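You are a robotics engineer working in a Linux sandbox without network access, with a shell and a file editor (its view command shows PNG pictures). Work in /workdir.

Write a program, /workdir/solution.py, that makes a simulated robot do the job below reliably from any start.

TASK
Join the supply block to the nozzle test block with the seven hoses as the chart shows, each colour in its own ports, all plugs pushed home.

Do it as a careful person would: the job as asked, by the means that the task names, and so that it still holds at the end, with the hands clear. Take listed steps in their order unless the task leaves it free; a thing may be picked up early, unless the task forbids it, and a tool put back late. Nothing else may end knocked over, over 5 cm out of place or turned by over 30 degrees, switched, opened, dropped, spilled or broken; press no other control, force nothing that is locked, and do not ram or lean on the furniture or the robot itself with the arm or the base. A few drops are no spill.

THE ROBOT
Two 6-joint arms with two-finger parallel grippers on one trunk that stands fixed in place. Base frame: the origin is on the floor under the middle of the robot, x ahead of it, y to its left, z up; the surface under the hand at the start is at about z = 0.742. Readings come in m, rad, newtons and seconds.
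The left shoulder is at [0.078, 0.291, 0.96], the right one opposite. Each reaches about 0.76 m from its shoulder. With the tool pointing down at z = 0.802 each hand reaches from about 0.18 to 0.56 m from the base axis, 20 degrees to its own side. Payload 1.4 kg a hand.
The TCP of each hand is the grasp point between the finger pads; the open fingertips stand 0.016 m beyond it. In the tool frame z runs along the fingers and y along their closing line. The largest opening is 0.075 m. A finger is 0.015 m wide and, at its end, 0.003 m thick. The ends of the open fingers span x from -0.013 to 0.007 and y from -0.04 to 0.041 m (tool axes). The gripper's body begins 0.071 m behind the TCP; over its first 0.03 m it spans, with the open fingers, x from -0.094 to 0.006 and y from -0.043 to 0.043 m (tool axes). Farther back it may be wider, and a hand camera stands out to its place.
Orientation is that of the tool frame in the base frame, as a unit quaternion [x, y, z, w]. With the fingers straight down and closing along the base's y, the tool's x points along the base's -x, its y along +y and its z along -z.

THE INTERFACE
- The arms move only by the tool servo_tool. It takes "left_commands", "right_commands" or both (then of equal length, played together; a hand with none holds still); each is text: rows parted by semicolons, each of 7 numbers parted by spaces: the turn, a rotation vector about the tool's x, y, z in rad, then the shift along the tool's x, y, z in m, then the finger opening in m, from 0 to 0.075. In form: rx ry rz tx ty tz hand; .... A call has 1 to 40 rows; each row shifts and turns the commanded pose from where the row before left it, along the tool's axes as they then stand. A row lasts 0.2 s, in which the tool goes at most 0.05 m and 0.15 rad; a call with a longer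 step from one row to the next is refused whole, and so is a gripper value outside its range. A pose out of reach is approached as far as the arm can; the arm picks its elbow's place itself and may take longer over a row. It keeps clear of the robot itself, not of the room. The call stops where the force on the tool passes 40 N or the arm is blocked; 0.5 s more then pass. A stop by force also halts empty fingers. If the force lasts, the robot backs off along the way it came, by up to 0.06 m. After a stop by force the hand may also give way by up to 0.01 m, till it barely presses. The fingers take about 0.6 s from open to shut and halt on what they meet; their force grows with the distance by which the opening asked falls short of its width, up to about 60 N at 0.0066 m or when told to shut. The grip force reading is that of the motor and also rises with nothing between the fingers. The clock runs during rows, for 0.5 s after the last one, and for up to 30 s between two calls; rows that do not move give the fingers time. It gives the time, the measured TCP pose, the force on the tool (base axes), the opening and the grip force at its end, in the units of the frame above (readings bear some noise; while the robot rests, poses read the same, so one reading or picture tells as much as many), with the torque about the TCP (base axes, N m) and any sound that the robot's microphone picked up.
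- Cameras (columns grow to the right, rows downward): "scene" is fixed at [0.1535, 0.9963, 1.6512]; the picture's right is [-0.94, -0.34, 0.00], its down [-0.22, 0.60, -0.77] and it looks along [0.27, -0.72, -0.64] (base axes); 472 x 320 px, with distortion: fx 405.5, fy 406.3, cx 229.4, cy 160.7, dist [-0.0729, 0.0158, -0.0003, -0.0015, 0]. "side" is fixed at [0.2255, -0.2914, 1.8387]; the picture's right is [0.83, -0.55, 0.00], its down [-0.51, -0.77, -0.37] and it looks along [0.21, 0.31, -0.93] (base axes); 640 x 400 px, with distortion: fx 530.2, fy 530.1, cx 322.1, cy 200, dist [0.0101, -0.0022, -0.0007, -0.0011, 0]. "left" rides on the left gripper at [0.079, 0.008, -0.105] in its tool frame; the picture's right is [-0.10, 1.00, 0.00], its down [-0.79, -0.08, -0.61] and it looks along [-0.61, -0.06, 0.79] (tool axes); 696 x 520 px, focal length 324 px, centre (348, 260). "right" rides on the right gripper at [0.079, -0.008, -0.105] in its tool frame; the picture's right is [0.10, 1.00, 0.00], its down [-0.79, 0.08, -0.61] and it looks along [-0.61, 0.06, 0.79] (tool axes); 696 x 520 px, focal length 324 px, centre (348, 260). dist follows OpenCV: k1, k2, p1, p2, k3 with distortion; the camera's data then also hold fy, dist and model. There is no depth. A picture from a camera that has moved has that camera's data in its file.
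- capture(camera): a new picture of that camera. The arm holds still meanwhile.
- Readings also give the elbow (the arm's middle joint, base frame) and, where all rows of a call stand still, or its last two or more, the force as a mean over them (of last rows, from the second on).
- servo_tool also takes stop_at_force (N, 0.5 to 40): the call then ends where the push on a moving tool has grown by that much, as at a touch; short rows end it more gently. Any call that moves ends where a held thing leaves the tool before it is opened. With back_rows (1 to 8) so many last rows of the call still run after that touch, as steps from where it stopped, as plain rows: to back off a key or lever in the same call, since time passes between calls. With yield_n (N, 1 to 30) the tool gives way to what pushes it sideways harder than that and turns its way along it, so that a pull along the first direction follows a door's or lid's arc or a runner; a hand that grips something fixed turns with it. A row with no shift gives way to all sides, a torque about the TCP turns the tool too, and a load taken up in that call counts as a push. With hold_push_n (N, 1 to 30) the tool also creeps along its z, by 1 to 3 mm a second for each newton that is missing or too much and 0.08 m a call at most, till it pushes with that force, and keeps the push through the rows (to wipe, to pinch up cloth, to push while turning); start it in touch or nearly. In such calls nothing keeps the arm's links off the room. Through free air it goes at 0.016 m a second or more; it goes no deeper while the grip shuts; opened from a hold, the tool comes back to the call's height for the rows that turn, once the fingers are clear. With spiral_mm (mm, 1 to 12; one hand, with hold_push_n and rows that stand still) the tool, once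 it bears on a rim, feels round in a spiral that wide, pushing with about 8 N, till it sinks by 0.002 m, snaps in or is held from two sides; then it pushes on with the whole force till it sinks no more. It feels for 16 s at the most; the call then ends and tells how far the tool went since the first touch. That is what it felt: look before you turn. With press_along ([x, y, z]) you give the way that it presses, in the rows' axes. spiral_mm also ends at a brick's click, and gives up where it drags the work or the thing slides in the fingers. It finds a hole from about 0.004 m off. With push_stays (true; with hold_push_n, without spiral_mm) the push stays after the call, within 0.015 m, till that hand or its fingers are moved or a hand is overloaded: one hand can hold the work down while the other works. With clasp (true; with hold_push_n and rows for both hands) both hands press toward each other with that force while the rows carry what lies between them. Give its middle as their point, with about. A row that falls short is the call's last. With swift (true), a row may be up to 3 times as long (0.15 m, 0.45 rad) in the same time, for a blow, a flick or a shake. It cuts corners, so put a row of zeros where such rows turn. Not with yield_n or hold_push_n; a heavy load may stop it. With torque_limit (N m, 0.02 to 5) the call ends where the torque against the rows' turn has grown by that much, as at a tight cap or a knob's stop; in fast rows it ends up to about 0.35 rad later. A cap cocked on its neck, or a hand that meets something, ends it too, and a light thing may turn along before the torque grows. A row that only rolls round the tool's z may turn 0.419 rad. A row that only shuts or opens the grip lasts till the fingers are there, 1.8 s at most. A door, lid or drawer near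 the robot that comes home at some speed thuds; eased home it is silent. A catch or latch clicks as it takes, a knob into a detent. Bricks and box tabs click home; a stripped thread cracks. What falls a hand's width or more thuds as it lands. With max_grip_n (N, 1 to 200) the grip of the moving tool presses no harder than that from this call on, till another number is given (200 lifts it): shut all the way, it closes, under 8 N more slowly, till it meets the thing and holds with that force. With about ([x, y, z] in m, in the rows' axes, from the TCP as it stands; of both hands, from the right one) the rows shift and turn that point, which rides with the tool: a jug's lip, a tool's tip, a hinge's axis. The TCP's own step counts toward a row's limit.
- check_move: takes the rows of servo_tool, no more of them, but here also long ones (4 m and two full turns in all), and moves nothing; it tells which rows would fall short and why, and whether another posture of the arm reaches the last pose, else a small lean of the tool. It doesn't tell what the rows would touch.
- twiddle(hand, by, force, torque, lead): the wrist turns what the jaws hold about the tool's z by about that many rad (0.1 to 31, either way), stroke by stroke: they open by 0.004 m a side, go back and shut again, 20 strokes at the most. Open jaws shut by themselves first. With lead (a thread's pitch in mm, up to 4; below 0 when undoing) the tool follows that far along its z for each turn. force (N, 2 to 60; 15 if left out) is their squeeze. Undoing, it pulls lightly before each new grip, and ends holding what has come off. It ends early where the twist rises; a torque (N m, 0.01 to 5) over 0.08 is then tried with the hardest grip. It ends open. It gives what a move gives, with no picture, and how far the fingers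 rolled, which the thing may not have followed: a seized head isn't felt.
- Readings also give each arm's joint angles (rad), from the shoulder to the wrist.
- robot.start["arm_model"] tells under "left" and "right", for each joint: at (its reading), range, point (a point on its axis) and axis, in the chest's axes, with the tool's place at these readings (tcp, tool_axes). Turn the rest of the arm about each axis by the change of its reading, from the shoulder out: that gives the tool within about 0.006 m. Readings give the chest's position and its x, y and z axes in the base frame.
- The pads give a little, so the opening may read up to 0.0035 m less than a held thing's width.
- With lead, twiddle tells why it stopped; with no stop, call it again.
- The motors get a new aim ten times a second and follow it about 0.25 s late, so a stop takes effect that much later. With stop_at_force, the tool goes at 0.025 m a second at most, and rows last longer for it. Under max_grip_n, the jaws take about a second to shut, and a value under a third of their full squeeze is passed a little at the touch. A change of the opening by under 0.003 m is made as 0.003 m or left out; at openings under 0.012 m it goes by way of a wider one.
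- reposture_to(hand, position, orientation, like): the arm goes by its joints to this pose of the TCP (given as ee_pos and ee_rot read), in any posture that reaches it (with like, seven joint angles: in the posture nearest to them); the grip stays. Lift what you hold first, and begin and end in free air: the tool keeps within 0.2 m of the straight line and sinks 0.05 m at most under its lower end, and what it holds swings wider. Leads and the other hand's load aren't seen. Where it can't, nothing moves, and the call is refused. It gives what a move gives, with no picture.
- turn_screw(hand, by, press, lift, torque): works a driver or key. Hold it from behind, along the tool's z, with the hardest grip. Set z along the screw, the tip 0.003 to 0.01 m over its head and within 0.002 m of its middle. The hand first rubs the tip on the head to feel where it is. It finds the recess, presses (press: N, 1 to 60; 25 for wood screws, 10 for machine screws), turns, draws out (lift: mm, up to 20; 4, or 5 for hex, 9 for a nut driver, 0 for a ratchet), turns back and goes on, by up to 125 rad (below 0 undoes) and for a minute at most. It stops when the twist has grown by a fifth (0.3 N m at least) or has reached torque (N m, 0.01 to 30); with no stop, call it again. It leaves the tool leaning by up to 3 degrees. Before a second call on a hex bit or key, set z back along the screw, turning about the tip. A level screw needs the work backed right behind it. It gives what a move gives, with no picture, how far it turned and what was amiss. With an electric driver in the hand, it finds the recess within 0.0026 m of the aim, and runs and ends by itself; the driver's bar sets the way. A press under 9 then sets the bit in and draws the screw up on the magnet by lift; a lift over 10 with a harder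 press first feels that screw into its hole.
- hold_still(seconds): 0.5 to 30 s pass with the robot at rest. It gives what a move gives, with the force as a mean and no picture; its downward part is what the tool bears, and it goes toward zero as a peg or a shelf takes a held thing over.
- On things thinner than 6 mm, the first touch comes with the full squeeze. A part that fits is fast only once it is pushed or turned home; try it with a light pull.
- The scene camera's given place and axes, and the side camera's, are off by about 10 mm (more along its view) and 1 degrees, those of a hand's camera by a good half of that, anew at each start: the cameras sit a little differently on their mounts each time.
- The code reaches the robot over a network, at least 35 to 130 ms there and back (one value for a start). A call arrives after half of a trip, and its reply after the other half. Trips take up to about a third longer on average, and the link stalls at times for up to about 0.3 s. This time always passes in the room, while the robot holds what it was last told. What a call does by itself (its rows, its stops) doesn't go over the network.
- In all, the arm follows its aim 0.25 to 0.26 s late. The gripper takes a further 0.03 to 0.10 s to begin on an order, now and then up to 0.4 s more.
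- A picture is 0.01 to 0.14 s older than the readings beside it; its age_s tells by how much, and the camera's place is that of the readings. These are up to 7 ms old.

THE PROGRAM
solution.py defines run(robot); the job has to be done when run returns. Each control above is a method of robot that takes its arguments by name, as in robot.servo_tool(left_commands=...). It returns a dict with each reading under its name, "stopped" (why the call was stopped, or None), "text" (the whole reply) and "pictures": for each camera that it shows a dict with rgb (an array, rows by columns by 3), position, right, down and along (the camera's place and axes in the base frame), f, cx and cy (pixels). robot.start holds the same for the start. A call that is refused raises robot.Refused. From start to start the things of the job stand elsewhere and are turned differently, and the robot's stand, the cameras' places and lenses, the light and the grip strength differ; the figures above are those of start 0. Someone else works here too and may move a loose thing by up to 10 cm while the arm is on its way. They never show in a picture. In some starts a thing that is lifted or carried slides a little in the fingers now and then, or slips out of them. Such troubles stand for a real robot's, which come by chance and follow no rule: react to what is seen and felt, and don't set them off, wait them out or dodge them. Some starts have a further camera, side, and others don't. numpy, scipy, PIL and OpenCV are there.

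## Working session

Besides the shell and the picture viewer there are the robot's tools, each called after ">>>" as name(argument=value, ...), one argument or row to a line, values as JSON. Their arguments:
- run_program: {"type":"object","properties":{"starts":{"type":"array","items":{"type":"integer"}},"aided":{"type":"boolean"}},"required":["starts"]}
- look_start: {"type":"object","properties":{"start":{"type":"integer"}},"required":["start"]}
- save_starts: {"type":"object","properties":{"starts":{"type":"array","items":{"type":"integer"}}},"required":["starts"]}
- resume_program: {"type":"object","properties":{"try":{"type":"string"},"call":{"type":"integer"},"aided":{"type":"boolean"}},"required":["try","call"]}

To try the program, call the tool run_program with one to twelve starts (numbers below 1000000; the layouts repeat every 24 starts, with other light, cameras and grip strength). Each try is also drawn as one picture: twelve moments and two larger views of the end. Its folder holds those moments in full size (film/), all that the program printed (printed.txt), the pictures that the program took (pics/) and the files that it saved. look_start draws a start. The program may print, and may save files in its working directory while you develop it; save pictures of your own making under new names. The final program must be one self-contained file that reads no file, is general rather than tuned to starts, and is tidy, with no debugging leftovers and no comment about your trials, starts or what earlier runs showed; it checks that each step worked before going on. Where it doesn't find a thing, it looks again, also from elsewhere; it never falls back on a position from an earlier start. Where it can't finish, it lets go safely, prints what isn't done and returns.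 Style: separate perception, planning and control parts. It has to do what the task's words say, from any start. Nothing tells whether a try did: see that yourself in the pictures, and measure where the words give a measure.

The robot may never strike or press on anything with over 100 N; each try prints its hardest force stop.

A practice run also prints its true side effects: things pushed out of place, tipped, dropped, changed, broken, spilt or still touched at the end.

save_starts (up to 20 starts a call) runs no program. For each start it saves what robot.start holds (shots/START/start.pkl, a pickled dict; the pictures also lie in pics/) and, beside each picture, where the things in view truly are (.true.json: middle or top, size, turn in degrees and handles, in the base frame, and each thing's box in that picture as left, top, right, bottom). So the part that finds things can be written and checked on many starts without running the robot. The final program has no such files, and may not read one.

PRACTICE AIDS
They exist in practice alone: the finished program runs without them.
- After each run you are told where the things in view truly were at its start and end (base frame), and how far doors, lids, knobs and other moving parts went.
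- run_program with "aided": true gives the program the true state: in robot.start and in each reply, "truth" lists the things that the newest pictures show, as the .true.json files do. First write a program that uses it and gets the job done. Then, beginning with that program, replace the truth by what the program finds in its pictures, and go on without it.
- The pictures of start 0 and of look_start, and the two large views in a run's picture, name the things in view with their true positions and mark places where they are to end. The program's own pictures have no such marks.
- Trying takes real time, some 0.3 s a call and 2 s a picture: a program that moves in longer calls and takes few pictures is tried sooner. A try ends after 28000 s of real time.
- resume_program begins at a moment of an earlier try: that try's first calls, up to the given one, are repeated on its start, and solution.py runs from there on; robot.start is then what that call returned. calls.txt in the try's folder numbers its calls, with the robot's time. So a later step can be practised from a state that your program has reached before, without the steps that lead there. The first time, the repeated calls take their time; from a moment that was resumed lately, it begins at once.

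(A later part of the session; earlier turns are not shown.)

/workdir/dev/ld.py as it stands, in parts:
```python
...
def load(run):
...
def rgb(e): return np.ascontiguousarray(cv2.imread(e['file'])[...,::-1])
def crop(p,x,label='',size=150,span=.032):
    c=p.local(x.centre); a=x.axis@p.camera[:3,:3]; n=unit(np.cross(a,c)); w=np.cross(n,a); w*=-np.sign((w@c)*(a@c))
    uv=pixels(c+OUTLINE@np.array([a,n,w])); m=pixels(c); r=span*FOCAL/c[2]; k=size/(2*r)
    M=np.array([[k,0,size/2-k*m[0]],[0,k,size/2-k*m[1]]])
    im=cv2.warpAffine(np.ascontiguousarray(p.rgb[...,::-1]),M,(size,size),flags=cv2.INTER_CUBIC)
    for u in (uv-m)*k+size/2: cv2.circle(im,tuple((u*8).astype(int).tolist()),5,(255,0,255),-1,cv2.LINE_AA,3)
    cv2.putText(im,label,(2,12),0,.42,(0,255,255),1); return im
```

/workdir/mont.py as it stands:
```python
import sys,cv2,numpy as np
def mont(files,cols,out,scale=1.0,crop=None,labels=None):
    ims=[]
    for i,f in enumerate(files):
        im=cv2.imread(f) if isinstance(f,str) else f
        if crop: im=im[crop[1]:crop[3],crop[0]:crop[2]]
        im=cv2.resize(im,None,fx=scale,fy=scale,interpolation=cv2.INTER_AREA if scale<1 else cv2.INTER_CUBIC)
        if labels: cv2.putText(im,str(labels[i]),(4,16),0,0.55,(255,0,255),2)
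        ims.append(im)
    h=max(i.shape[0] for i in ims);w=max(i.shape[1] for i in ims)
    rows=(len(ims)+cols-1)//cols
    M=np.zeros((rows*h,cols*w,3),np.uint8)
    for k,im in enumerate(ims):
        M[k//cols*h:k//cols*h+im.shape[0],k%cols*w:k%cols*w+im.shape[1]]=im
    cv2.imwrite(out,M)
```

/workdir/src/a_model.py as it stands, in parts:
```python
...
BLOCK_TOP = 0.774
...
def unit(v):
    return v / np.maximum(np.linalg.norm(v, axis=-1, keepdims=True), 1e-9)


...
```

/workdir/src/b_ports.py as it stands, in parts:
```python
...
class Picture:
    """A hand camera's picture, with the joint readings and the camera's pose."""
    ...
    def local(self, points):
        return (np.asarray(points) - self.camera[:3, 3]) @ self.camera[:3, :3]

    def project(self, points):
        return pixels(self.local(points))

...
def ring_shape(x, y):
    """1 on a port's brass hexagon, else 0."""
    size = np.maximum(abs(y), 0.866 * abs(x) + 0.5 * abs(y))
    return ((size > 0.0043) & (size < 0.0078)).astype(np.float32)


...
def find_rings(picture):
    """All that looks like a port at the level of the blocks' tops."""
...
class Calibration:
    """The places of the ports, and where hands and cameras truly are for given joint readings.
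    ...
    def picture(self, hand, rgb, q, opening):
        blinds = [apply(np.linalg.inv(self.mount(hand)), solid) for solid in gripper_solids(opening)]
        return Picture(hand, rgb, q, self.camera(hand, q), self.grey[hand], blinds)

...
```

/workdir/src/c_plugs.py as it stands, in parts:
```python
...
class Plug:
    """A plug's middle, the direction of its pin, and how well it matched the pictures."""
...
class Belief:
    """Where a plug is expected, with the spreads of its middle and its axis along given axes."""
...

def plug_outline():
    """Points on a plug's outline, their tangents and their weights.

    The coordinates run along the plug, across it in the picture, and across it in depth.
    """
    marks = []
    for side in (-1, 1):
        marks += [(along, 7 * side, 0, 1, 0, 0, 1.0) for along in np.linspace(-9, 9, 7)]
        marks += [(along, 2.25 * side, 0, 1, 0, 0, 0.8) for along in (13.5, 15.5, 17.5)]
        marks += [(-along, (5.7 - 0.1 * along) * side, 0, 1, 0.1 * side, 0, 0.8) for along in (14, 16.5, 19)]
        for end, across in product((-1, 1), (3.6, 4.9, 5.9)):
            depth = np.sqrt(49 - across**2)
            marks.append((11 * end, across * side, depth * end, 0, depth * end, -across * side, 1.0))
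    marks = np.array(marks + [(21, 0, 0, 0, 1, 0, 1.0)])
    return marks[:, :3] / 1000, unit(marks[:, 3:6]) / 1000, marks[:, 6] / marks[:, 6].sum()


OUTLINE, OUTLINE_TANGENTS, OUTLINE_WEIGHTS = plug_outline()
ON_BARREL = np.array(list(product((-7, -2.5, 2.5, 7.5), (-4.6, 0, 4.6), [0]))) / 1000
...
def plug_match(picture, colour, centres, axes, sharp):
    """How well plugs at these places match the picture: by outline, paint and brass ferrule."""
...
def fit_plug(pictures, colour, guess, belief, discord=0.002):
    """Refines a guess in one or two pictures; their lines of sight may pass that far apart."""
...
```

>>> run_program(
  starts=[36,37,38,39],
  aided=true,
)

```text
start 36: the program ran to its end; ended at 177 s after 131 calls; force stops 0; side effects: hs black a is still touched; hs black b is still touched; hs black hose is still touched; picture: runs/026_start36/film.png
truly, at the start (base frame, m): white hose middle [0.475, 0.225, 0.744]; white hose plug middle [0.327, 0.225, 0.747], turned 90.0 degrees; white hose plug middle [0.623, 0.226, 0.747], turned 90.0 degrees; yellow hose middle [0.464, 0.185, 0.744]; yellow hose plug middle [0.315, 0.192, 0.747], turned 87.0 degrees; yellow hose plug middle [0.612, 0.178, 0.747], turned 88.0 degrees; orange hose middle [0.582, 0.153, 0.744]; orange hose plug middle [0.435, 0.132, 0.747], turned 98.0 degrees; orange hose plug middle [0.729, 0.174, 0.747], turned 98.0 degrees; black hose middle [0.532, 0.089, 0.744]; black hose plug middle [0.384, 0.097, 0.747], turned 87.0 degrees; black hose plug middle [0.68, 0.081, 0.747], turned 87.0 degrees; blue hose middle [0.534, -0.204, 0.744]; blue hose plug middle [0.386, -0.222, 0.747], turned 99.0 degrees; blue hose plug middle [0.682, -0.189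, 0.747], turned 97.0 degrees; red hose middle [0.439, -0.236, 0.744]
truly, at the end (base frame, m): white hose middle [0.475, 0.225, 0.744]; white hose plug middle [0.327, 0.225, 0.747], turned 90.0 degrees; white hose plug middle [0.623, 0.226, 0.747], turned 90.0 degrees; yellow hose middle [0.464, 0.185, 0.744]; yellow hose plug middle [0.315, 0.192, 0.747], turned 87.0 degrees; yellow hose plug middle [0.612, 0.178, 0.747], turned 88.0 degrees; orange hose middle [0.582, 0.153, 0.744]; orange hose plug middle [0.435, 0.132, 0.747], turned 98.0 degrees; orange hose plug middle [0.729, 0.174, 0.747], turned 98.0 degrees; black hose middle [0.451, -0.032, 0.898]; black hose plug middle [0.458, 0.007, 0.807], turned -64.0 degrees; black hose plug middle [0.404, -0.085, 0.844], turned -61.0 degrees; blue hose middle [0.534, -0.204, 0.744]; blue hose plug middle [0.386, -0.222, 0.747], turned 99.0 degrees; blue hose plug middle [0.682, -0.189, 0.747], turned 97.0 degrees; red hose middle [0.439, -0.236, 0.744]

start 37: the program ran to its end; ended at 152 s after 123 calls; force stops 0; side effects: hs blue a is still touched; hs blue hose is still touched; picture: runs/026_start37/film.png
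truly, at the start (base frame, m): white hose middle [0.411, 0.23, 0.744]; white hose plug middle [0.263, 0.225, 0.747], turned 92.0 degrees; white hose plug middle [0.559, 0.234, 0.747], turned 92.0 degrees; yellow hose middle [0.439, 0.186, 0.744]; yellow hose plug middle [0.29, 0.187, 0.747], turned 90.0 degrees; yellow hose plug middle [0.587, 0.186, 0.747], turned 90.0 degrees; orange hose middle [0.422, 0.152, 0.744]; orange hose plug middle [0.274, 0.154, 0.747], turned 89.0 degrees; orange hose plug middle [0.57, 0.149, 0.747], turned 89.0 degrees; black hose middle [0.463, 0.098, 0.744]; black hose plug middle [0.316, 0.08, 0.747], turned 97.0 degrees; black hose plug middle [0.61, 0.116, 0.747], turned 97.0 degrees; blue hose middle [0.538, -0.257, 0.744]; blue hose plug middle [0.396, -0.301, 0.747], turned 111.0 degrees; blue hose plug middle [0.683, -0.23, 0.747], turned 97.0 degrees; red hose middle [0.4, -0.216, 0.744]
truly, at the end (base frame, m): white hose middle [0.411, 0.23, 0.744]; white hose plug middle [0.263, 0.225, 0.747], turned 92.0 degrees; white hose plug middle [0.559, 0.234, 0.747], turned 92.0 degrees; yellow hose middle [0.439, 0.186, 0.744]; yellow hose plug middle [0.29, 0.187, 0.747], turned 90.0 degrees; yellow hose plug middle [0.587, 0.186, 0.747], turned 90.0 degrees; orange hose middle [0.422, 0.152, 0.744]; orange hose plug middle [0.274, 0.154, 0.747], turned 89.0 degrees; orange hose plug middle [0.57, 0.149, 0.747], turned 89.0 degrees; black hose middle [0.463, 0.098, 0.744]; black hose plug middle [0.316, 0.08, 0.747], turned 97.0 degrees; black hose plug middle [0.61, 0.116, 0.747], turned 97.0 degrees; blue hose middle [0.366, -0.039, 0.899]; blue hose plug middle [0.315, -0.084, 0.846], turned 168.0 degrees; blue hose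 plug middle [0.361, -0.004, 0.811], turned 131.0 degrees; red hose middle [0.4, -0.216, 0.744]

start 38: the program ran to its end; ended at 107 s after 82 calls; force stops 0; side effects: hs blue a is still touched; hs blue hose is still touched; picture: runs/026_start38/film.png
truly, at the start (base frame, m): white hose middle [0.499, 0.186, 0.75]; white hose plug middle [0.352, 0.205, 0.747], turned -97.0 degrees; white hose plug middle [0.645, 0.159, 0.747], turned -102.0 degrees; yellow hose middle [0.448, 0.181, 0.745]; yellow hose plug middle [0.3, 0.186, 0.747], turned 86.0 degrees; yellow hose plug middle [0.597, 0.18, 0.748], turned 91.0 degrees; orange hose middle [0.539, 0.188, 0.744]; orange hose plug middle [0.397, 0.145, 0.747], turned 106.0 degrees; orange hose plug middle [0.68, 0.235, 0.747], turned 110.0 degrees; black hose middle [0.478, 0.112, 0.744]; black hose plug middle [0.333, 0.083, 0.747], turned 101.0 degrees; black hose plug middle [0.623, 0.141, 0.747], turned 101.0 degrees; blue hose middle [0.483, -0.205, 0.744]; blue hose plug middle [0.335, -0.219, 0.747], turned 95.0 degrees; blue hose plug middle [0.631, -0.192, 0.747], turned 95.0 degrees; red hose middle [0.526, -0.282, 0.744]
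truly, at the end (base frame, m): white hose middle [0.499, 0.186, 0.75]; white hose plug middle [0.352, 0.205, 0.747], turned -97.0 degrees; white hose plug middle [0.645, 0.159, 0.747], turned -102.0 degrees; yellow hose middle [0.448, 0.181, 0.745]; yellow hose plug middle [0.3, 0.186, 0.747], turned 86.0 degrees; yellow hose plug middle [0.597, 0.18, 0.748], turned 91.0 degrees; orange hose middle [0.539, 0.188, 0.744]; orange hose plug middle [0.397, 0.145, 0.747], turned 106.0 degrees; orange hose plug middle [0.68, 0.235, 0.747], turned 110.0 degrees; black hose middle [0.478, 0.112, 0.744]; black hose plug middle [0.333, 0.083, 0.747], turned 101.0 degrees; black hose plug middle [0.623, 0.141, 0.747], turned 101.0 degrees; blue hose middle [0.381, -0.063, 1.101]; blue hose plug middle [0.304, -0.098, 1.145], turned 147.0 degrees; blue hose plug middle [0.428, -0.064, 0.966], turned 88.0 degrees; red hose middle [0.526, -0.282, 0.744]

start 39: the program ran to its end; ended at 54 s after 47 calls; force stops 0; side effects: none; picture: runs/026_start39/film.png
truly, at the start (base frame, m): white hose middle [0.462, 0.285, 0.744]; white hose plug middle [0.314, 0.285, 0.747], turned 90.0 degrees; white hose plug middle [0.61, 0.285, 0.747], turned 90.0 degrees; yellow hose middle [0.45, 0.246, 0.744]; yellow hose plug middle [0.302, 0.243, 0.747], turned 91.0 degrees; yellow hose plug middle [0.598, 0.249, 0.747], turned 91.0 degrees; orange hose middle [0.455, 0.187, 0.744]; orange hose plug middle [0.307, 0.187, 0.747], turned 90.0 degrees; orange hose plug middle [0.603, 0.188, 0.747], turned 90.0 degrees; black hose middle [0.439, 0.152, 0.744]; black hose plug middle [0.29, 0.156, 0.747], turned 89.0 degrees; black hose plug middle [0.587,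 0.149, 0.747], turned 89.0 degrees; blue hose middle [0.554, -0.184, 0.744]; blue hose plug middle [0.407, -0.16, 0.747], turned 81.0 degrees; blue hose plug middle [0.701, -0.204, 0.747], turned 84.0 degrees; red hose middle [0.487, -0.225, 0.744]
truly, at the end (base frame, m): white hose middle [0.462, 0.285, 0.744]; white hose plug middle [0.314, 0.285, 0.747], turned 90.0 degrees; white hose plug middle [0.61, 0.285, 0.747], turned 90.0 degrees; yellow hose middle [0.45, 0.246, 0.744]; yellow hose plug middle [0.302, 0.243, 0.747], turned 91.0 degrees; yellow hose plug middle [0.598, 0.249, 0.747], turned 91.0 degrees; orange hose middle [0.455, 0.187, 0.744]; orange hose plug middle [0.307, 0.187, 0.747], turned 90.0 degrees; orange hose plug middle [0.603, 0.188, 0.747], turned 90.0 degrees; black hose middle [0.439, 0.152, 0.744]; black hose plug middle [0.29, 0.156, 0.747], turned 89.0 degrees; black hose plug middle [0.587, 0.149, 0.747], turned 89.0 degrees; blue hose middle [0.554, -0.184, 0.744]; blue hose plug middle [0.407, -0.16, 0.747], turned 81.0 degrees; blue hose plug middle [0.701, -0.204, 0.747], turned 84.0 degrees; red hose middle [0.487, -0.225, 0.744]
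```

```bash
cd /workdir; for s in 36 37 38 39; do echo "--$s"; cut -c1-200 runs/026_start$s/out.txt | grep -v '^ ' | grep -v '\] \(left\|right\) \['; done
cat > dev/ev.py <<'E'
"""ev.py pattern kinds [from to] : crops of the logged sightings"""
from ld import *
def events(run):
    L,caps,_=load(run); EV=pickle.load(open('/workdir/runs/%s/ev.pkl'%run,'rb'))
    sn=[e for e in L if e['kind']=='snap']
    if not sn: return
    cal=Calibration.__new__(Calibration); cal.__dict__.update(sn[0]['state']['cal'])
    for v in EV:
        def pics(v=v):
            ps=[]
            for k,c in zip(v['pics'],v['cams']):
                e=caps[k]; p=cal.picture(e['hand'],rgb(e),e['q'],e['opening']); p.camera=c; p.e=e; ps.append(p)
            return ps
        yield v,pics,cal
def runs(pat): return sorted(os.path.basename(d) for p in pat.split(',') for d in glob.glob('/workdir/runs/'+p))
if __name__=='__main__':
    ims=[]; lo,hi=(map(int,sys.argv[3:5]) if len(sys.argv)>3 else (0,1e9))
    for run in runs(sys.argv[1]):
        for v,pics,cal in events(run):
            if v['kind'] in sys.argv[2] and lo<=v['n']<=hi:
                for p in pics(): ims.append(crop(p,Plug(**v['plug']),'%s %d %s %.2f'%(run[9:],v['n'],v['kind'][:4],v['plug']['score'])))
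    print(len(ims)); mont(ims[:70],10,'/workdir/v/a.png')
E
cd dev; python3 ev.py '026*' close,held,hanging,port
```

```text
--36
[54 t72] bench [ 0.4705 -0.0589]
[54 t72] ===== hose black
[57 t75] lying black 0.72 cost 1.10 1.41 T[384  97 747] tilt 90 d[10.4 -2.5 -0.6]
[57 t75] lying black 0.54 cost 107.64 108.51 T[680  81 747] tilt 90 d[13.4 -4.7 -1.7]
[59 t79] close black 0.75 T[384  97 747] tilt 90 d[11.4 -2.6  0.1]
[61 t84] pick left angle 80 open 0.028 cost 1.10 [ 1.3503  1.3526 12.9452] roll -0.14
[62 t85] width 0.0129
[64 t86] held black 0.56 w 0.0129 angle 81/80 [ 1.3 -0.5 12.8] [ 1.4  0.  12.9] T[385  96 785] tilt 90 d[12.2 -1.9  0.3]
[69 t97] hanging black 0.66 off [ 2.3 -2.5 -1.7] [ 0.1  -0.11 -0.99] T[383 -18 974] tilt 8 d[ 9.3 -4.5 -0.7]
[72 t101] hanging black 0.62 off [ 1.  -1.3 -0.4] [ 0.09 -0.13 -0.99] T[383 -18 974] tilt 8 d[10.4 -5.8 -1.1]
[75 t104] held black 0.54 w 0.0129 angle 54/55 [ 1.4  0.5 13.6] [ 2.2  0.  10.5] T[384 -18 974] tilt 8 d[10.9 -3.6 -2. ]
[81 t112] hanging black 0.68 off [-46.2  -2.4   9.3] [-0.2  -0.02 -0.98] T[334  22 985] tilt 11 d[ 9.8 -4.4 -0.7]
[84 t116] hanging black 0.72 off [ 0.   0.4 -1. ] [-0.2  -0.04 -0.98] T[334  21 984] tilt 11 d[ 9.9 -3.  -0.7]
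[87 t120] held black 0.50 w 0.0123 angle 47/53 [ 2.9 -0.3 11.9] [ 2.2  0.  10.5] T[332  24 982] tilt 13 d[12.  -6.8 -1.2]
[87 t120] ===== held black
[87 t120] watch cost 1.07 -0.06 -0.09 0.08 -10.0 40
[87 t120] plug in left heading -87.5
[90 t125] port black 0.39 marks [11, 11] tip [-1.7 10.4  9.6] lean [-0.5  8.8] grip 61.2 [ 6.1 -0.4  8.4] T[458  14 806] tilt 5 d[11.3 -3.8 -1.7]
[94 t131] port black 0.43 marks [2, 11] tip [ 0.8  1.5 -2.8] lean [-0.3  0.1] grip 60.8 [ 5.6 -0.6  9. ] T[460   8 794] tilt 4 d[11.7 -3.5 -1.8]
[99 t137] port black 0.38 marks [2, 11] tip [-0.8  1.  -2.9] lean [-0.4  1.5] grip 62.0 [ 6.9 -0.3  6.4] T[460   8 794] tilt 4 d[10.1 -4.5 -1.9]
[104 t142] port black 0.39 marks [0, 11] tip [ 1.5 -1.3 -1. ] lean [3.  0.4] grip 62.1 [5.9 0.4 7.8] T[460   6 796] tilt 5 d[11.1 -4.4 -2. ]
[109 t148] port black 0.43 marks [0, 11] tip [ 1.5  2.2 -3.5] lean [1.5 2.1] grip 63.7 [5.6 0.5 7.9] T[461   9 794] tilt 5 d[10.7 -4.5 -2.6]
[114 t154] port black 0.44 marks [0, 11] tip [ 2.5 -1.9 -1.3] lean [ 1.2 -0.5] grip 63.3 [5.4 0.5 8.6] T[461   5 796] tilt 7 d[11.8 -3.6 -2.3]
[119 t160] port black 0.43 marks [1, 11] tip [-3.8 -1.8 -0. ] lean [ 0.1 -1. ] grip 62.5 [5.  0.4 9.1] T[458   7 796] tilt 8 d[ 8.9 -5.4 -1. ]
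[124 t166] port black 0.42 marks [0, 11] tip [ 2.1  2.2 -2.8] lean [-0.   0.7] grip 62.9 [5.4 0.4 8.6] T[461   9 794] tilt 6 d[11.9 -4.  -1.8]
[129 t172] port black 0.42 marks [0, 11] tip [-0.3 -0.4 -1.5] lean [-0.3  0.1] grip 63.0 [5.6 0.5 8.1] T[459   7 796] tilt 7 d[11.6 -4.3 -2.5]
[130 t176] stroke  [-1.7  1.6  2.8] T[459   7 796] tilt 8 d[11.6 -4.3 -2.5]
Traceback (most recent call last):
<run_path>.Setback: the plug did not snap in
END t177 real 295 cpu 15 calls 131
--37
[84 t98] bench [ 0.4223 -0.0515]
[84 t98] ===== hose blue
[87 t100] lying blue 0.63 cost 0.73 103.52 T[ 396 -301  747] tilt 90 d[8.6 3.4 0.4]
[89 t104] close blue 0.72 T[ 396 -301  747] tilt 90 d[10.5  2.6  2. ]
[91 t109] pick right angle 80 open 0.028 cost 1.02 [ 0.6886  0.7555 13.9801] roll -0.00
[92 t110] width 0.013
[94 t111] held blue 0.59 w 0.0130 angle 75/80 [ 1.2 -0.  14.3] [ 0.7  0.  14. ] T[ 397 -301  782] tilt 90 d[9.7 2.7 2.6]
[99 t122] hanging blue 0.60 off [-1.3 -6.9 -6.1] [ 0.07  0.18 -0.98] T[383   8 978] tilt 8 d[ 5.7  5.1 -9.1]
[102 t126] hanging blue 0.67 off [  9.6 -13.4   2.2] [ 0.07  0.09 -0.99] T[385  -3 973] tilt 6 d[13.2  2.6 -1.9]
[105 t128] hanging blue 0.69 off [ 5.5 -2.8 -1.1] [ 0.1   0.08 -0.99] T[391  -7 973] tilt 7 d[12.7  3.8 -3. ]
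[108 t131] held blue 0.22 w 0.0112 angle 54/53 [ 3.9 -1.5 10.3] [ 2.2  0.  10.5] T[388 -21 969] tilt 6 d[15.3 15.7 -1.2]
[114 t139] hanging blue 0.58 off [-44.5  -1.3  18.3] [-0.33  0.03 -0.94] T[333 -30 996] tilt 19 d[12.5  8.7 -2.7]
[117 t142] hanging blue 0.56 off [-0.3 -0.4  0.5] [-0.34  0.03 -0.94] T[333 -29 996] tilt 19 d[12.2  7.3 -2.2]
[120 t145] held blue 0.48 w 0.0130 angle 54/54 [4.3 0.4 8.3] [ 2.2  0.  10.5] T[332 -29 996] tilt 19 d[11.5  5.9 -2.2]
[120 t145] ===== held blue
[120 t145] watch cost 1.06 -0.06 -0.09 0.08 -10.0 40
[120 t145] plug in left heading -87.5
[123 t152] port blue 0.00 marks [4, 10] tip [-3.3  3.7 17.7] lean [-0.5 -0.6] grip 53.3 [ 2.2  0.  10.5] T[361  -4 811] tilt 18 d[22.9 19.   1.7]
Traceback (most recent call last):
<run_path>.Setback: the held plug was not seen
END t152 real 190 cpu 11 calls 123
--38
[54 t68] bench [ 0.4645 -0.0558]
[54 t68] ===== hose blue
[57 t71] lying blue 0.73 cost 0.61 2.06 T[ 335 -219  747] tilt 90 d[ 4.2 -0.7  2.6]
[57 t71] lying blue 0.59 cost 104.05 104.12 T[ 631 -192  747] tilt 90 d[ 2.6 -1.3  0.2]
[59 t75] close blue 0.72 T[ 335 -219  747] tilt 90 d[ 5.9 -0.9  3.6]
[61 t80] pick right angle 80 open 0.028 cost 1.02 [ 3.5229 -0.7119 11.3436] roll -0.00
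[62 t81] width 0.013
[64 t83] held blue 0.61 w 0.0130 angle 74/80 [ 4.5  0.4 11.7] [ 3.5 -0.  11.3] T[ 335 -219  787] tilt 90 d[ 3.7 -1.2  2.5]
[69 t93] hanging blue 0.64 off [ 7.6 -6.7  2.2] [ 0.07  0.15 -0.99] T[394  15 978] tilt 8 d[ 3.6 -1.7 -0.8]
[72 t97] hanging blue 0.64 off [  8.1 -16.2  -5.2] [ 0.07  0.07 -0.99] T[401   3 973] tilt 8 d[ 4.7 -5.8 -1. ]
[75 t99] hanging blue 0.68 off [ 5.9 -9.  -2.1] [ 0.09  0.09 -0.99] T[408  -9 971] tilt 7 d[ 3.6 -2.9 -1. ]
[78 t102] hanging blue 0.58 off [  4.7 -21.   -4.4] [ 0.1   0.05 -0.99] T[413 -28 965] tilt 6 d[ 3.3 -4.8  0.6]
[81 t105] hanging blue 0.65 off [  8.  -18.9  -1.8] [ 0.12  0.05 -0.99] T[418 -47 964] tilt 6 d[ 6.3 -4.8 -0.2]
Traceback (most recent call last):
<run_path>.Setback: the hanging plug kept moving away
END t107 real 124 cpu 10 calls 82
--39
Traceback (most recent call last):
<run_path>.Setback: the ports were not found
END t54 real 50 cpu 2 calls 47
58
```

View /workdir/v/a.png

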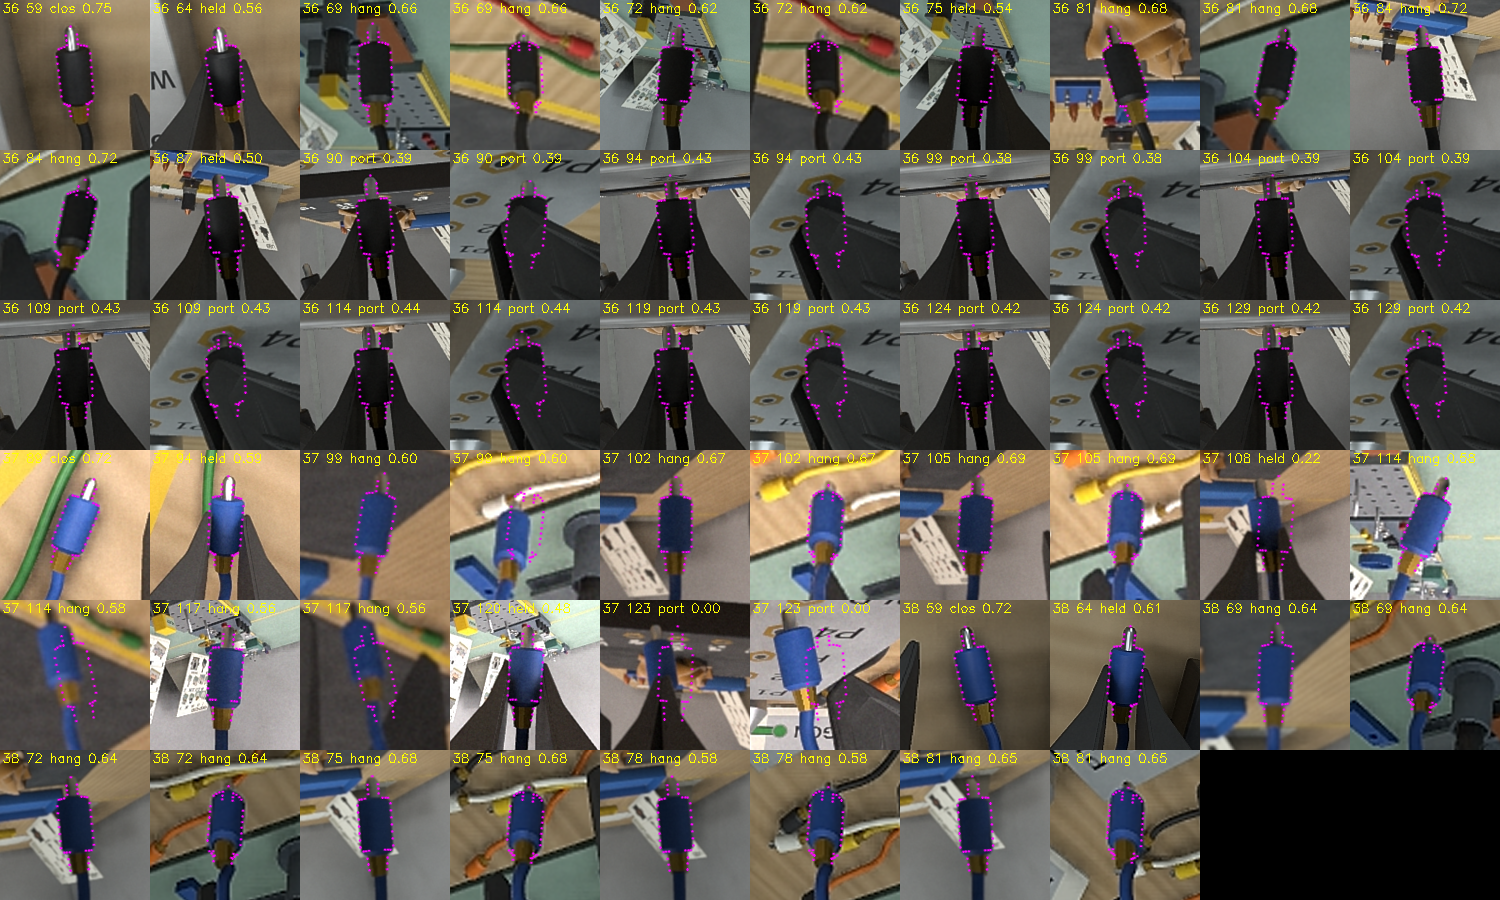

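```bash
cd /workdir; grep -l spiral dev/*.py; cat > dev/fv.py <<'E'
"""fv.py scale cols run:n,n,... : pictures captured right after these calls"""
from ld import *
ims=[];lab=[]
for a in sys.argv[3:]:
    run,ns=a.split(':'); L,caps,_=load(run.replace('_','_start'))
    for n in ns.split(','):
        for e in caps:
            if e['n']==int(n.rstrip('lr')): ims.append(e['file']); lab.append('%s %s %s'%(run,n,e['hand']))
mont(ims,int(sys.argv[2]),'/workdir/v/a.png',float(sys.argv[1]),labels=lab)
E
cd dev; python3 fv.py .72 3 026_39:5 026_38:68,71,72 026_36:89,93,94 026_37:108,123; ls ../runs/026_start38/film; grep -h -i -A3 spiral ../runs/0[012]*/printed.txt ../runs/0[012]*/out.txt 2>/dev/null | cut -c1-300 | head
```

```text
00_0s.png
01_13s.png
02_20s.png
03_34s.png
04_40s.png
05_53s.png
06_60s.png
07_75s.png
08_80s.png
09_93s.png
10_99s.png
11_107s.png
```

View /workdir/v/a.png

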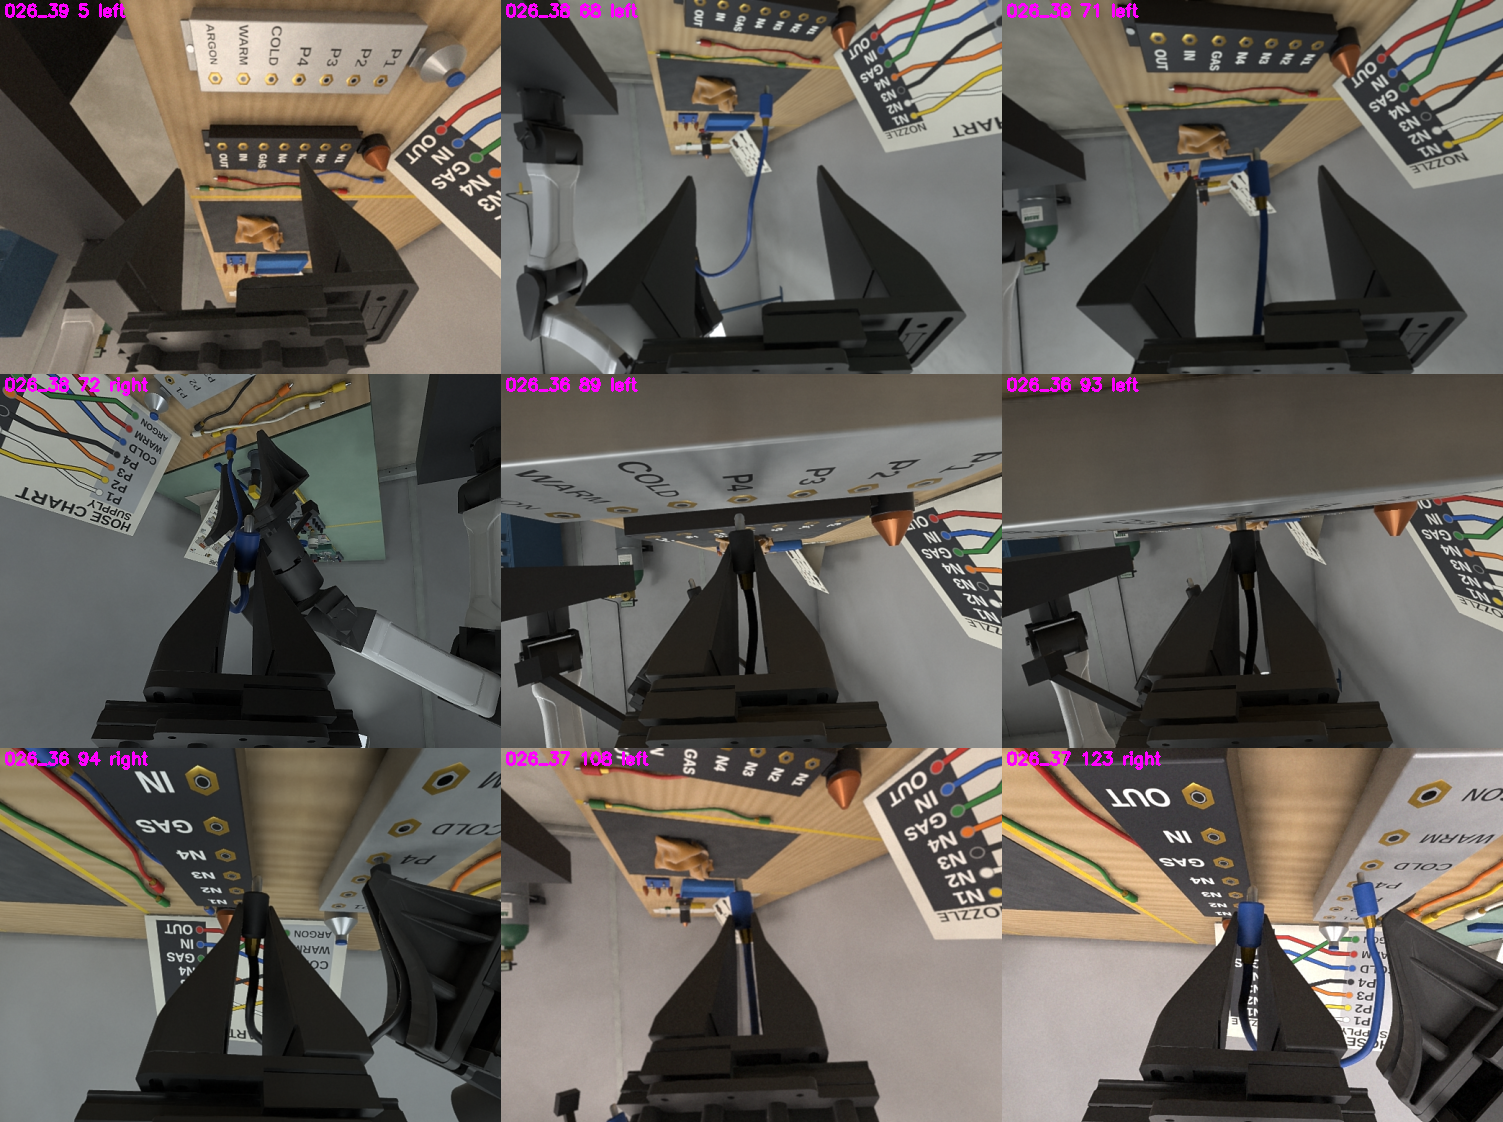

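View /workdir/runs/026_start38/film.png

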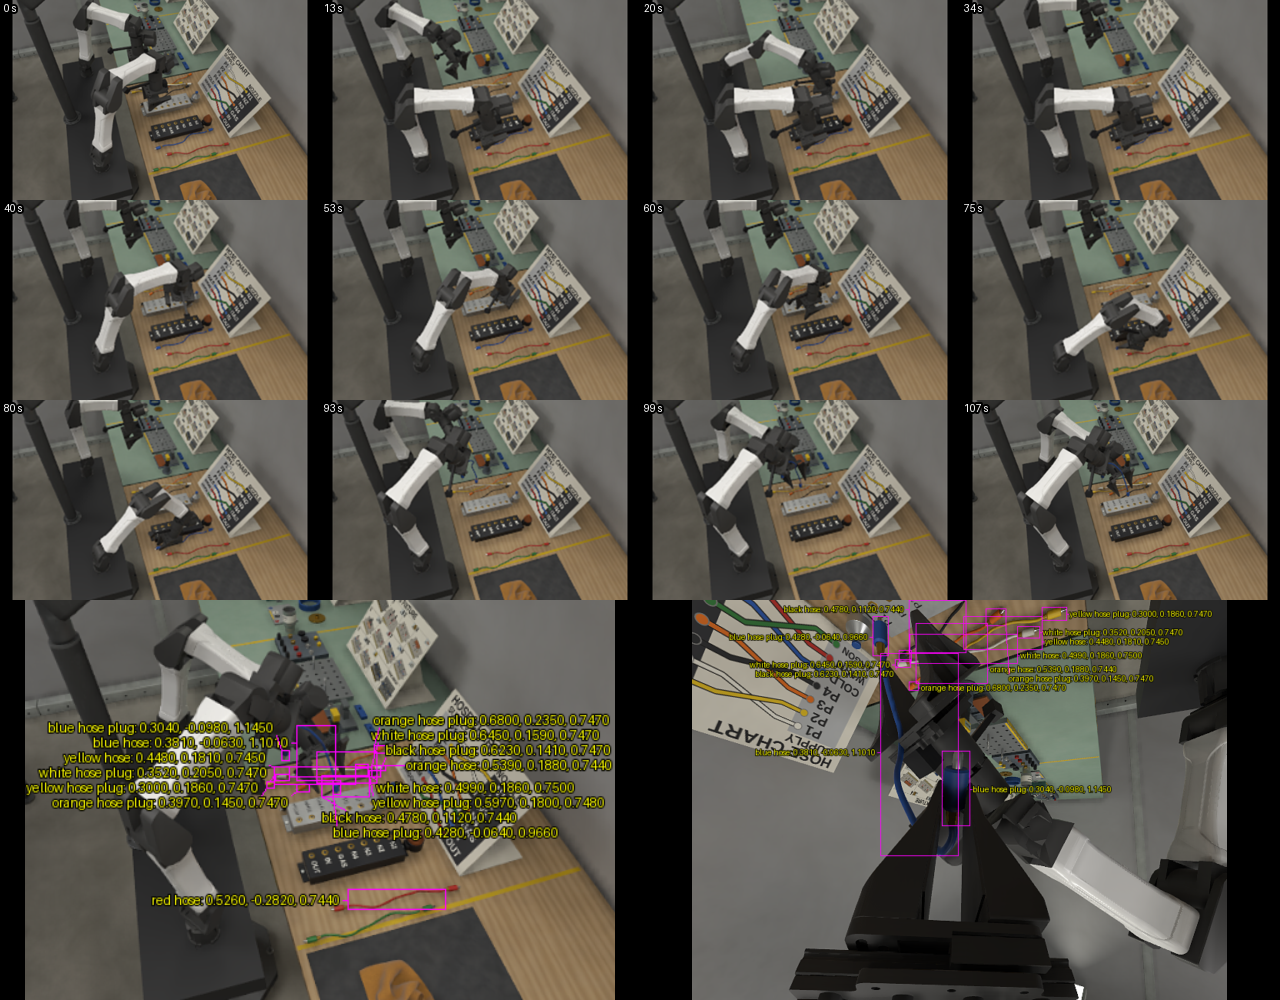

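```bash
cd /workdir/dev; cat > t.py <<'E'
from ev import *
ims=[]
for run in runs('026*'):
    for v,pics,cal in events(run):
        if (run[-2:],v['n']) in (('36',59),('36',72),('36',84),('37',89),('37',117),('38',59),('38',64),('37',105)):
            p=pics()[0]; ims.append(crop(p,Plug(**v['plug']),'',480,.026)[:,150:330])
mont(ims,8,'/workdir/v/a.png')
L,caps,_=load('026_start39')
for e in caps[:3]:
    p=Picture('left',rgb(e),e['q'],e['camera'],None,[]); r=find_rings(p); print(len(r),r[np.lexsort((r[:,0],r[:,1].round(1)))][:,:2].round(3).tolist())
E
python3 t.py
```

```text
7 [[0.349, 0.016], [0.387, 0.018], [0.424, 0.02], [0.462, 0.021], [0.5, 0.023], [0.538, 0.025], [0.576, 0.027]]
5 [[0.345, -0.12], [0.384, -0.118], [0.422, -0.116], [0.461, -0.114], [0.499, -0.111]]
7 [[0.36, 0.018], [0.398, 0.019], [0.436, 0.021], [0.474, 0.023], [0.513, 0.024], [0.552, 0.025], [0.592, 0.027]]
```

View /workdir/v/a.png

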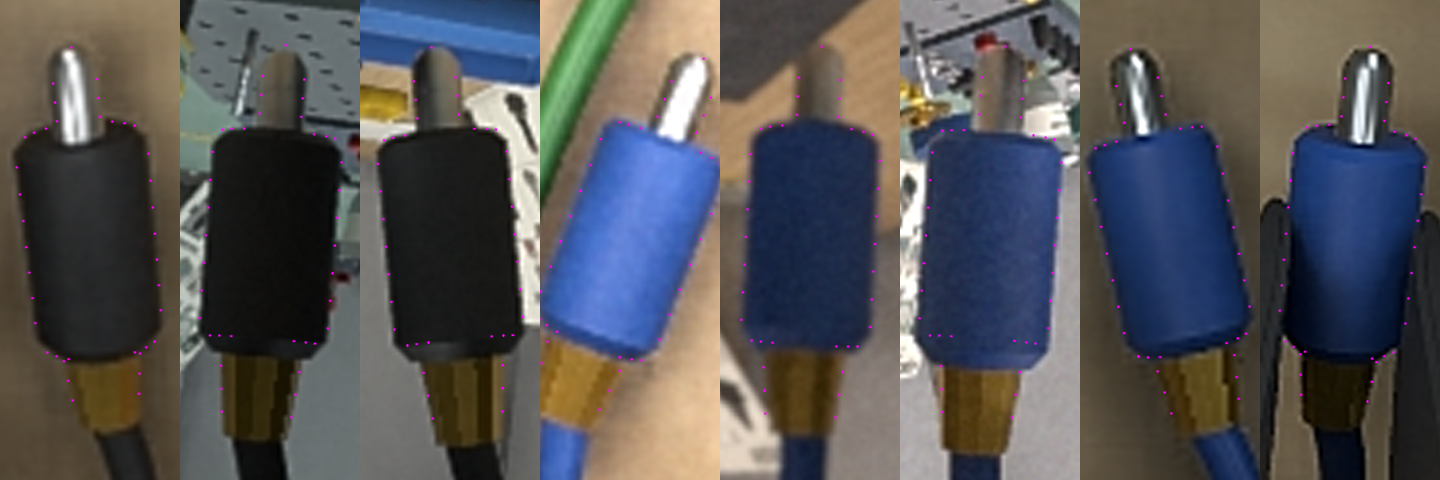

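```bash
cd /workdir; python3 - <<'E'
s=open('/workdir/src/c_plugs.py').read()
a=s.index('def plug_outline');b=s.index('OUTLINE, OUTLINE_T')
open('/workdir/dev/outl.py','w').write('''
def outline(rb,rp,sf,rf,sr,rr,f0,f1,tip):
    marks = []
    for side in (-1, 1):
        marks += [(along, rb * side, 0, 1, 0, 0, 1.0) for along in np.linspace(-9.5, 8.5, 7)]
        marks += [(along, rp * side, 0, 1, 0, 0, 0.8) for along in (13.5, 15.5, 17.5)]
        marks += [(along, radius * side, 0, 1, 0.12 * side, 0, 0.8) for along, radius in np.linspace((-15, f0), (-19.5, f1), 3)]
        for (along, radius), angle in product(((sf, rf), (-sr, -rr)), (0.45, 0.75, 1.05)):
            across, deep = radius * np.sin(side * angle), radius * np.cos(angle)
            marks.append((along, across, deep, 0, deep, -across, 1.0))
    marks = np.array(marks + [(tip, 0, 0, 0, 1, 0, 1.0)])
    return marks[:, :3] / 1000, unit(marks[:, 3:6]) / 1000, marks[:, 6] / marks[:, 6].sum()
''')
E
cd dev; cat > t.py <<'E'
from ev import *
import ld
exec(open('outl.py').read())
D=[]
for run in runs('026*'):
    for v,pics,cal in events(run):
        if v['kind'] in('close','hanging'): D.append([pics()[:1],v['colour'],Plug(**v['plug'])])
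P=np.array([7,2.4,11,6.1,13,5.3,4.1,3.5,21.])
def setp(P): ld.OUTLINE,ld.OUTLINE_TANGENTS,ld.OUTLINE_WEIGHTS=outline(*P)
for it in range(3):
    setp(P); F=[fit_plug(p,c,g,Belief(g,.005,.05)) for p,c,g in D]
    print(np.mean([f.score for f in F]),P,np.round([1000*(p[0].local(f.centre)[2]-p[0].local(g.centre)[2]) for f,(p,c,g) in zip(F,D)],1))
    for k in (1,3,4,5,6,7,8):
        sc=[];ds=np.arange(-.6,.61,.05)
        for d in ds:
            Q=P.copy();Q[k]+=d;setp(Q); sc.append(np.mean([plug_match(p[0],c,f.centre[None],f.axis[None],True)[0] for f,(p,c,g) in zip(F,D)]))
        P[k]+=ds[np.argmax(sc)]
print(P)
# ring scores
y, x = np.mgrid[-12:13, -12:13] * .001
T=cv2.GaussianBlur(ring_shape(x, y), (0, 0), 1.2)
for run,k in (('026_start39',0),('026_start37',0),('025_start31',0),('025_start29',0),('025_start33',0),('025_start26',0),('025_start30',12)):
    L,caps,_=load(run); e=caps[k]; p=Picture('left',rgb(e),e['q'],e['camera'],None,[]); o=''
    y, x = np.mgrid[:700, :650] * .001
    uv = p.project(np.array([0.15, -0.35, BLOCK_TOP]) + np.dstack([x, y, 0 * x])).astype(np.float32)
    for off in (8,30,60,120):
        r=p.rgb.astype(np.float32)+off; Y=(r[...,0]+r[...,1]-2*r[...,2])/r.sum(2); plan=cv2.remap(Y,uv,None,1)
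        sc=cv2.matchTemplate(plan,T,cv2.TM_CCOEFF_NORMED); ct=cv2.matchTemplate(plan,T,cv2.TM_CCOEFF)/(T.var()*T.size)
        m=(sc==cv2.dilate(sc,np.ones((9,9))))&(ct>.03); i=np.argsort(-sc[m]); o+=' | %s %s'%(sc[m][i][[3,9,13,14]].round(2),ct[m][i][[3,9]].round(2))
    print(run,o)
E
OMP_NUM_THREADS=1 python3 t.py
```

```text
0.7301998272637162 [ 7.   2.4 11.   6.1 13.   5.3  4.1  3.5 21. ] [-0.4  4.   1.5  4.2 -1.2  1.   1.   5.2  4.   1.3 -4.7  2.1  3.9  4.9  4.1  7.1  6.4]
0.738941922749158 [ 7.    2.6  11.    5.95 12.85  5.6   4.15  3.6  20.8 ] [-0.5  4.3  1.4  3.8 -1.1  0.8  1.   5.   3.4  0.9 -4.5  1.7  3.4  4.7  3.8  6.6  5.9]
0.7408069088953928 [ 7.    2.65 11.    5.85 12.75  5.7   4.1   3.65 20.75] [-0.8  3.9  1.1  3.4 -1.3  0.6  0.7  4.6  3.   0.6 -4.5  1.5  3.4  4.5  3.5  6.   5.6]
[ 7.    2.65 11.    5.85 12.7   5.7   4.1   3.65 20.75]
026_start39  | [0.84 0.6  0.56 0.56] [0.33 0.23] | [0.84 0.63 0.59 0.59] [0.29 0.22] | [0.84 0.64 0.6  0.58] [0.24 0.19] | [0.84 0.66 0.62 0.58] [0.19 0.15]
026_start37  | [0.95 0.74 0.68 0.57] [0.32 0.3 ] | [0.95 0.76 0.72 0.57] [0.28 0.27] | [0.94 0.78 0.74 0.57] [0.25 0.23] | [0.94 0.8  0.76 0.58] [0.16 0.18]
025_start31  | [0.83 0.6  0.6  0.59] [0.31 0.24] | [0.83 0.62 0.61 0.6 ] [0.27 0.19] | [0.83 0.64 0.62 0.62] [0.22 0.16] | [0.83 0.66 0.62 0.61] [0.18 0.12]
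025_start29  | [0.89 0.69 0.67 0.67] [0.38 0.31] | [0.89 0.71 0.58 0.54] [0.33 0.26] | [0.9  0.74 0.63 0.55] [0.28 0.22] | [0.9  0.76 0.66 0.57] [0.22 0.17]
025_start33  | [0.95 0.72 0.7  0.63] [0.3 0.3] | [0.95 0.75 0.74 0.61] [0.25 0.27] | [0.94 0.77 0.76 0.59] [0.21 0.23] | [0.94 0.79 0.77 0.58] [0.16 0.18]
025_start26  | [0.88 0.66 0.63 0.63] [0.24 0.27] | [0.88 0.67 0.64 0.64] [0.21 0.21] | [0.88 0.7  0.65 0.64] [0.15 0.18] | [0.87 0.72 0.65 0.64] [0.13 0.13]
025_start30  | [0.92 0.9  0.87 0.68] [0.26 0.25] | [0.93 0.9  0.88 0.67] [0.45 0.21] | [0.92 0.9  0.88 0.63] [0.16 0.15] | [0.92 0.89 0.89 0.65] [0.21 0.1 ]
```

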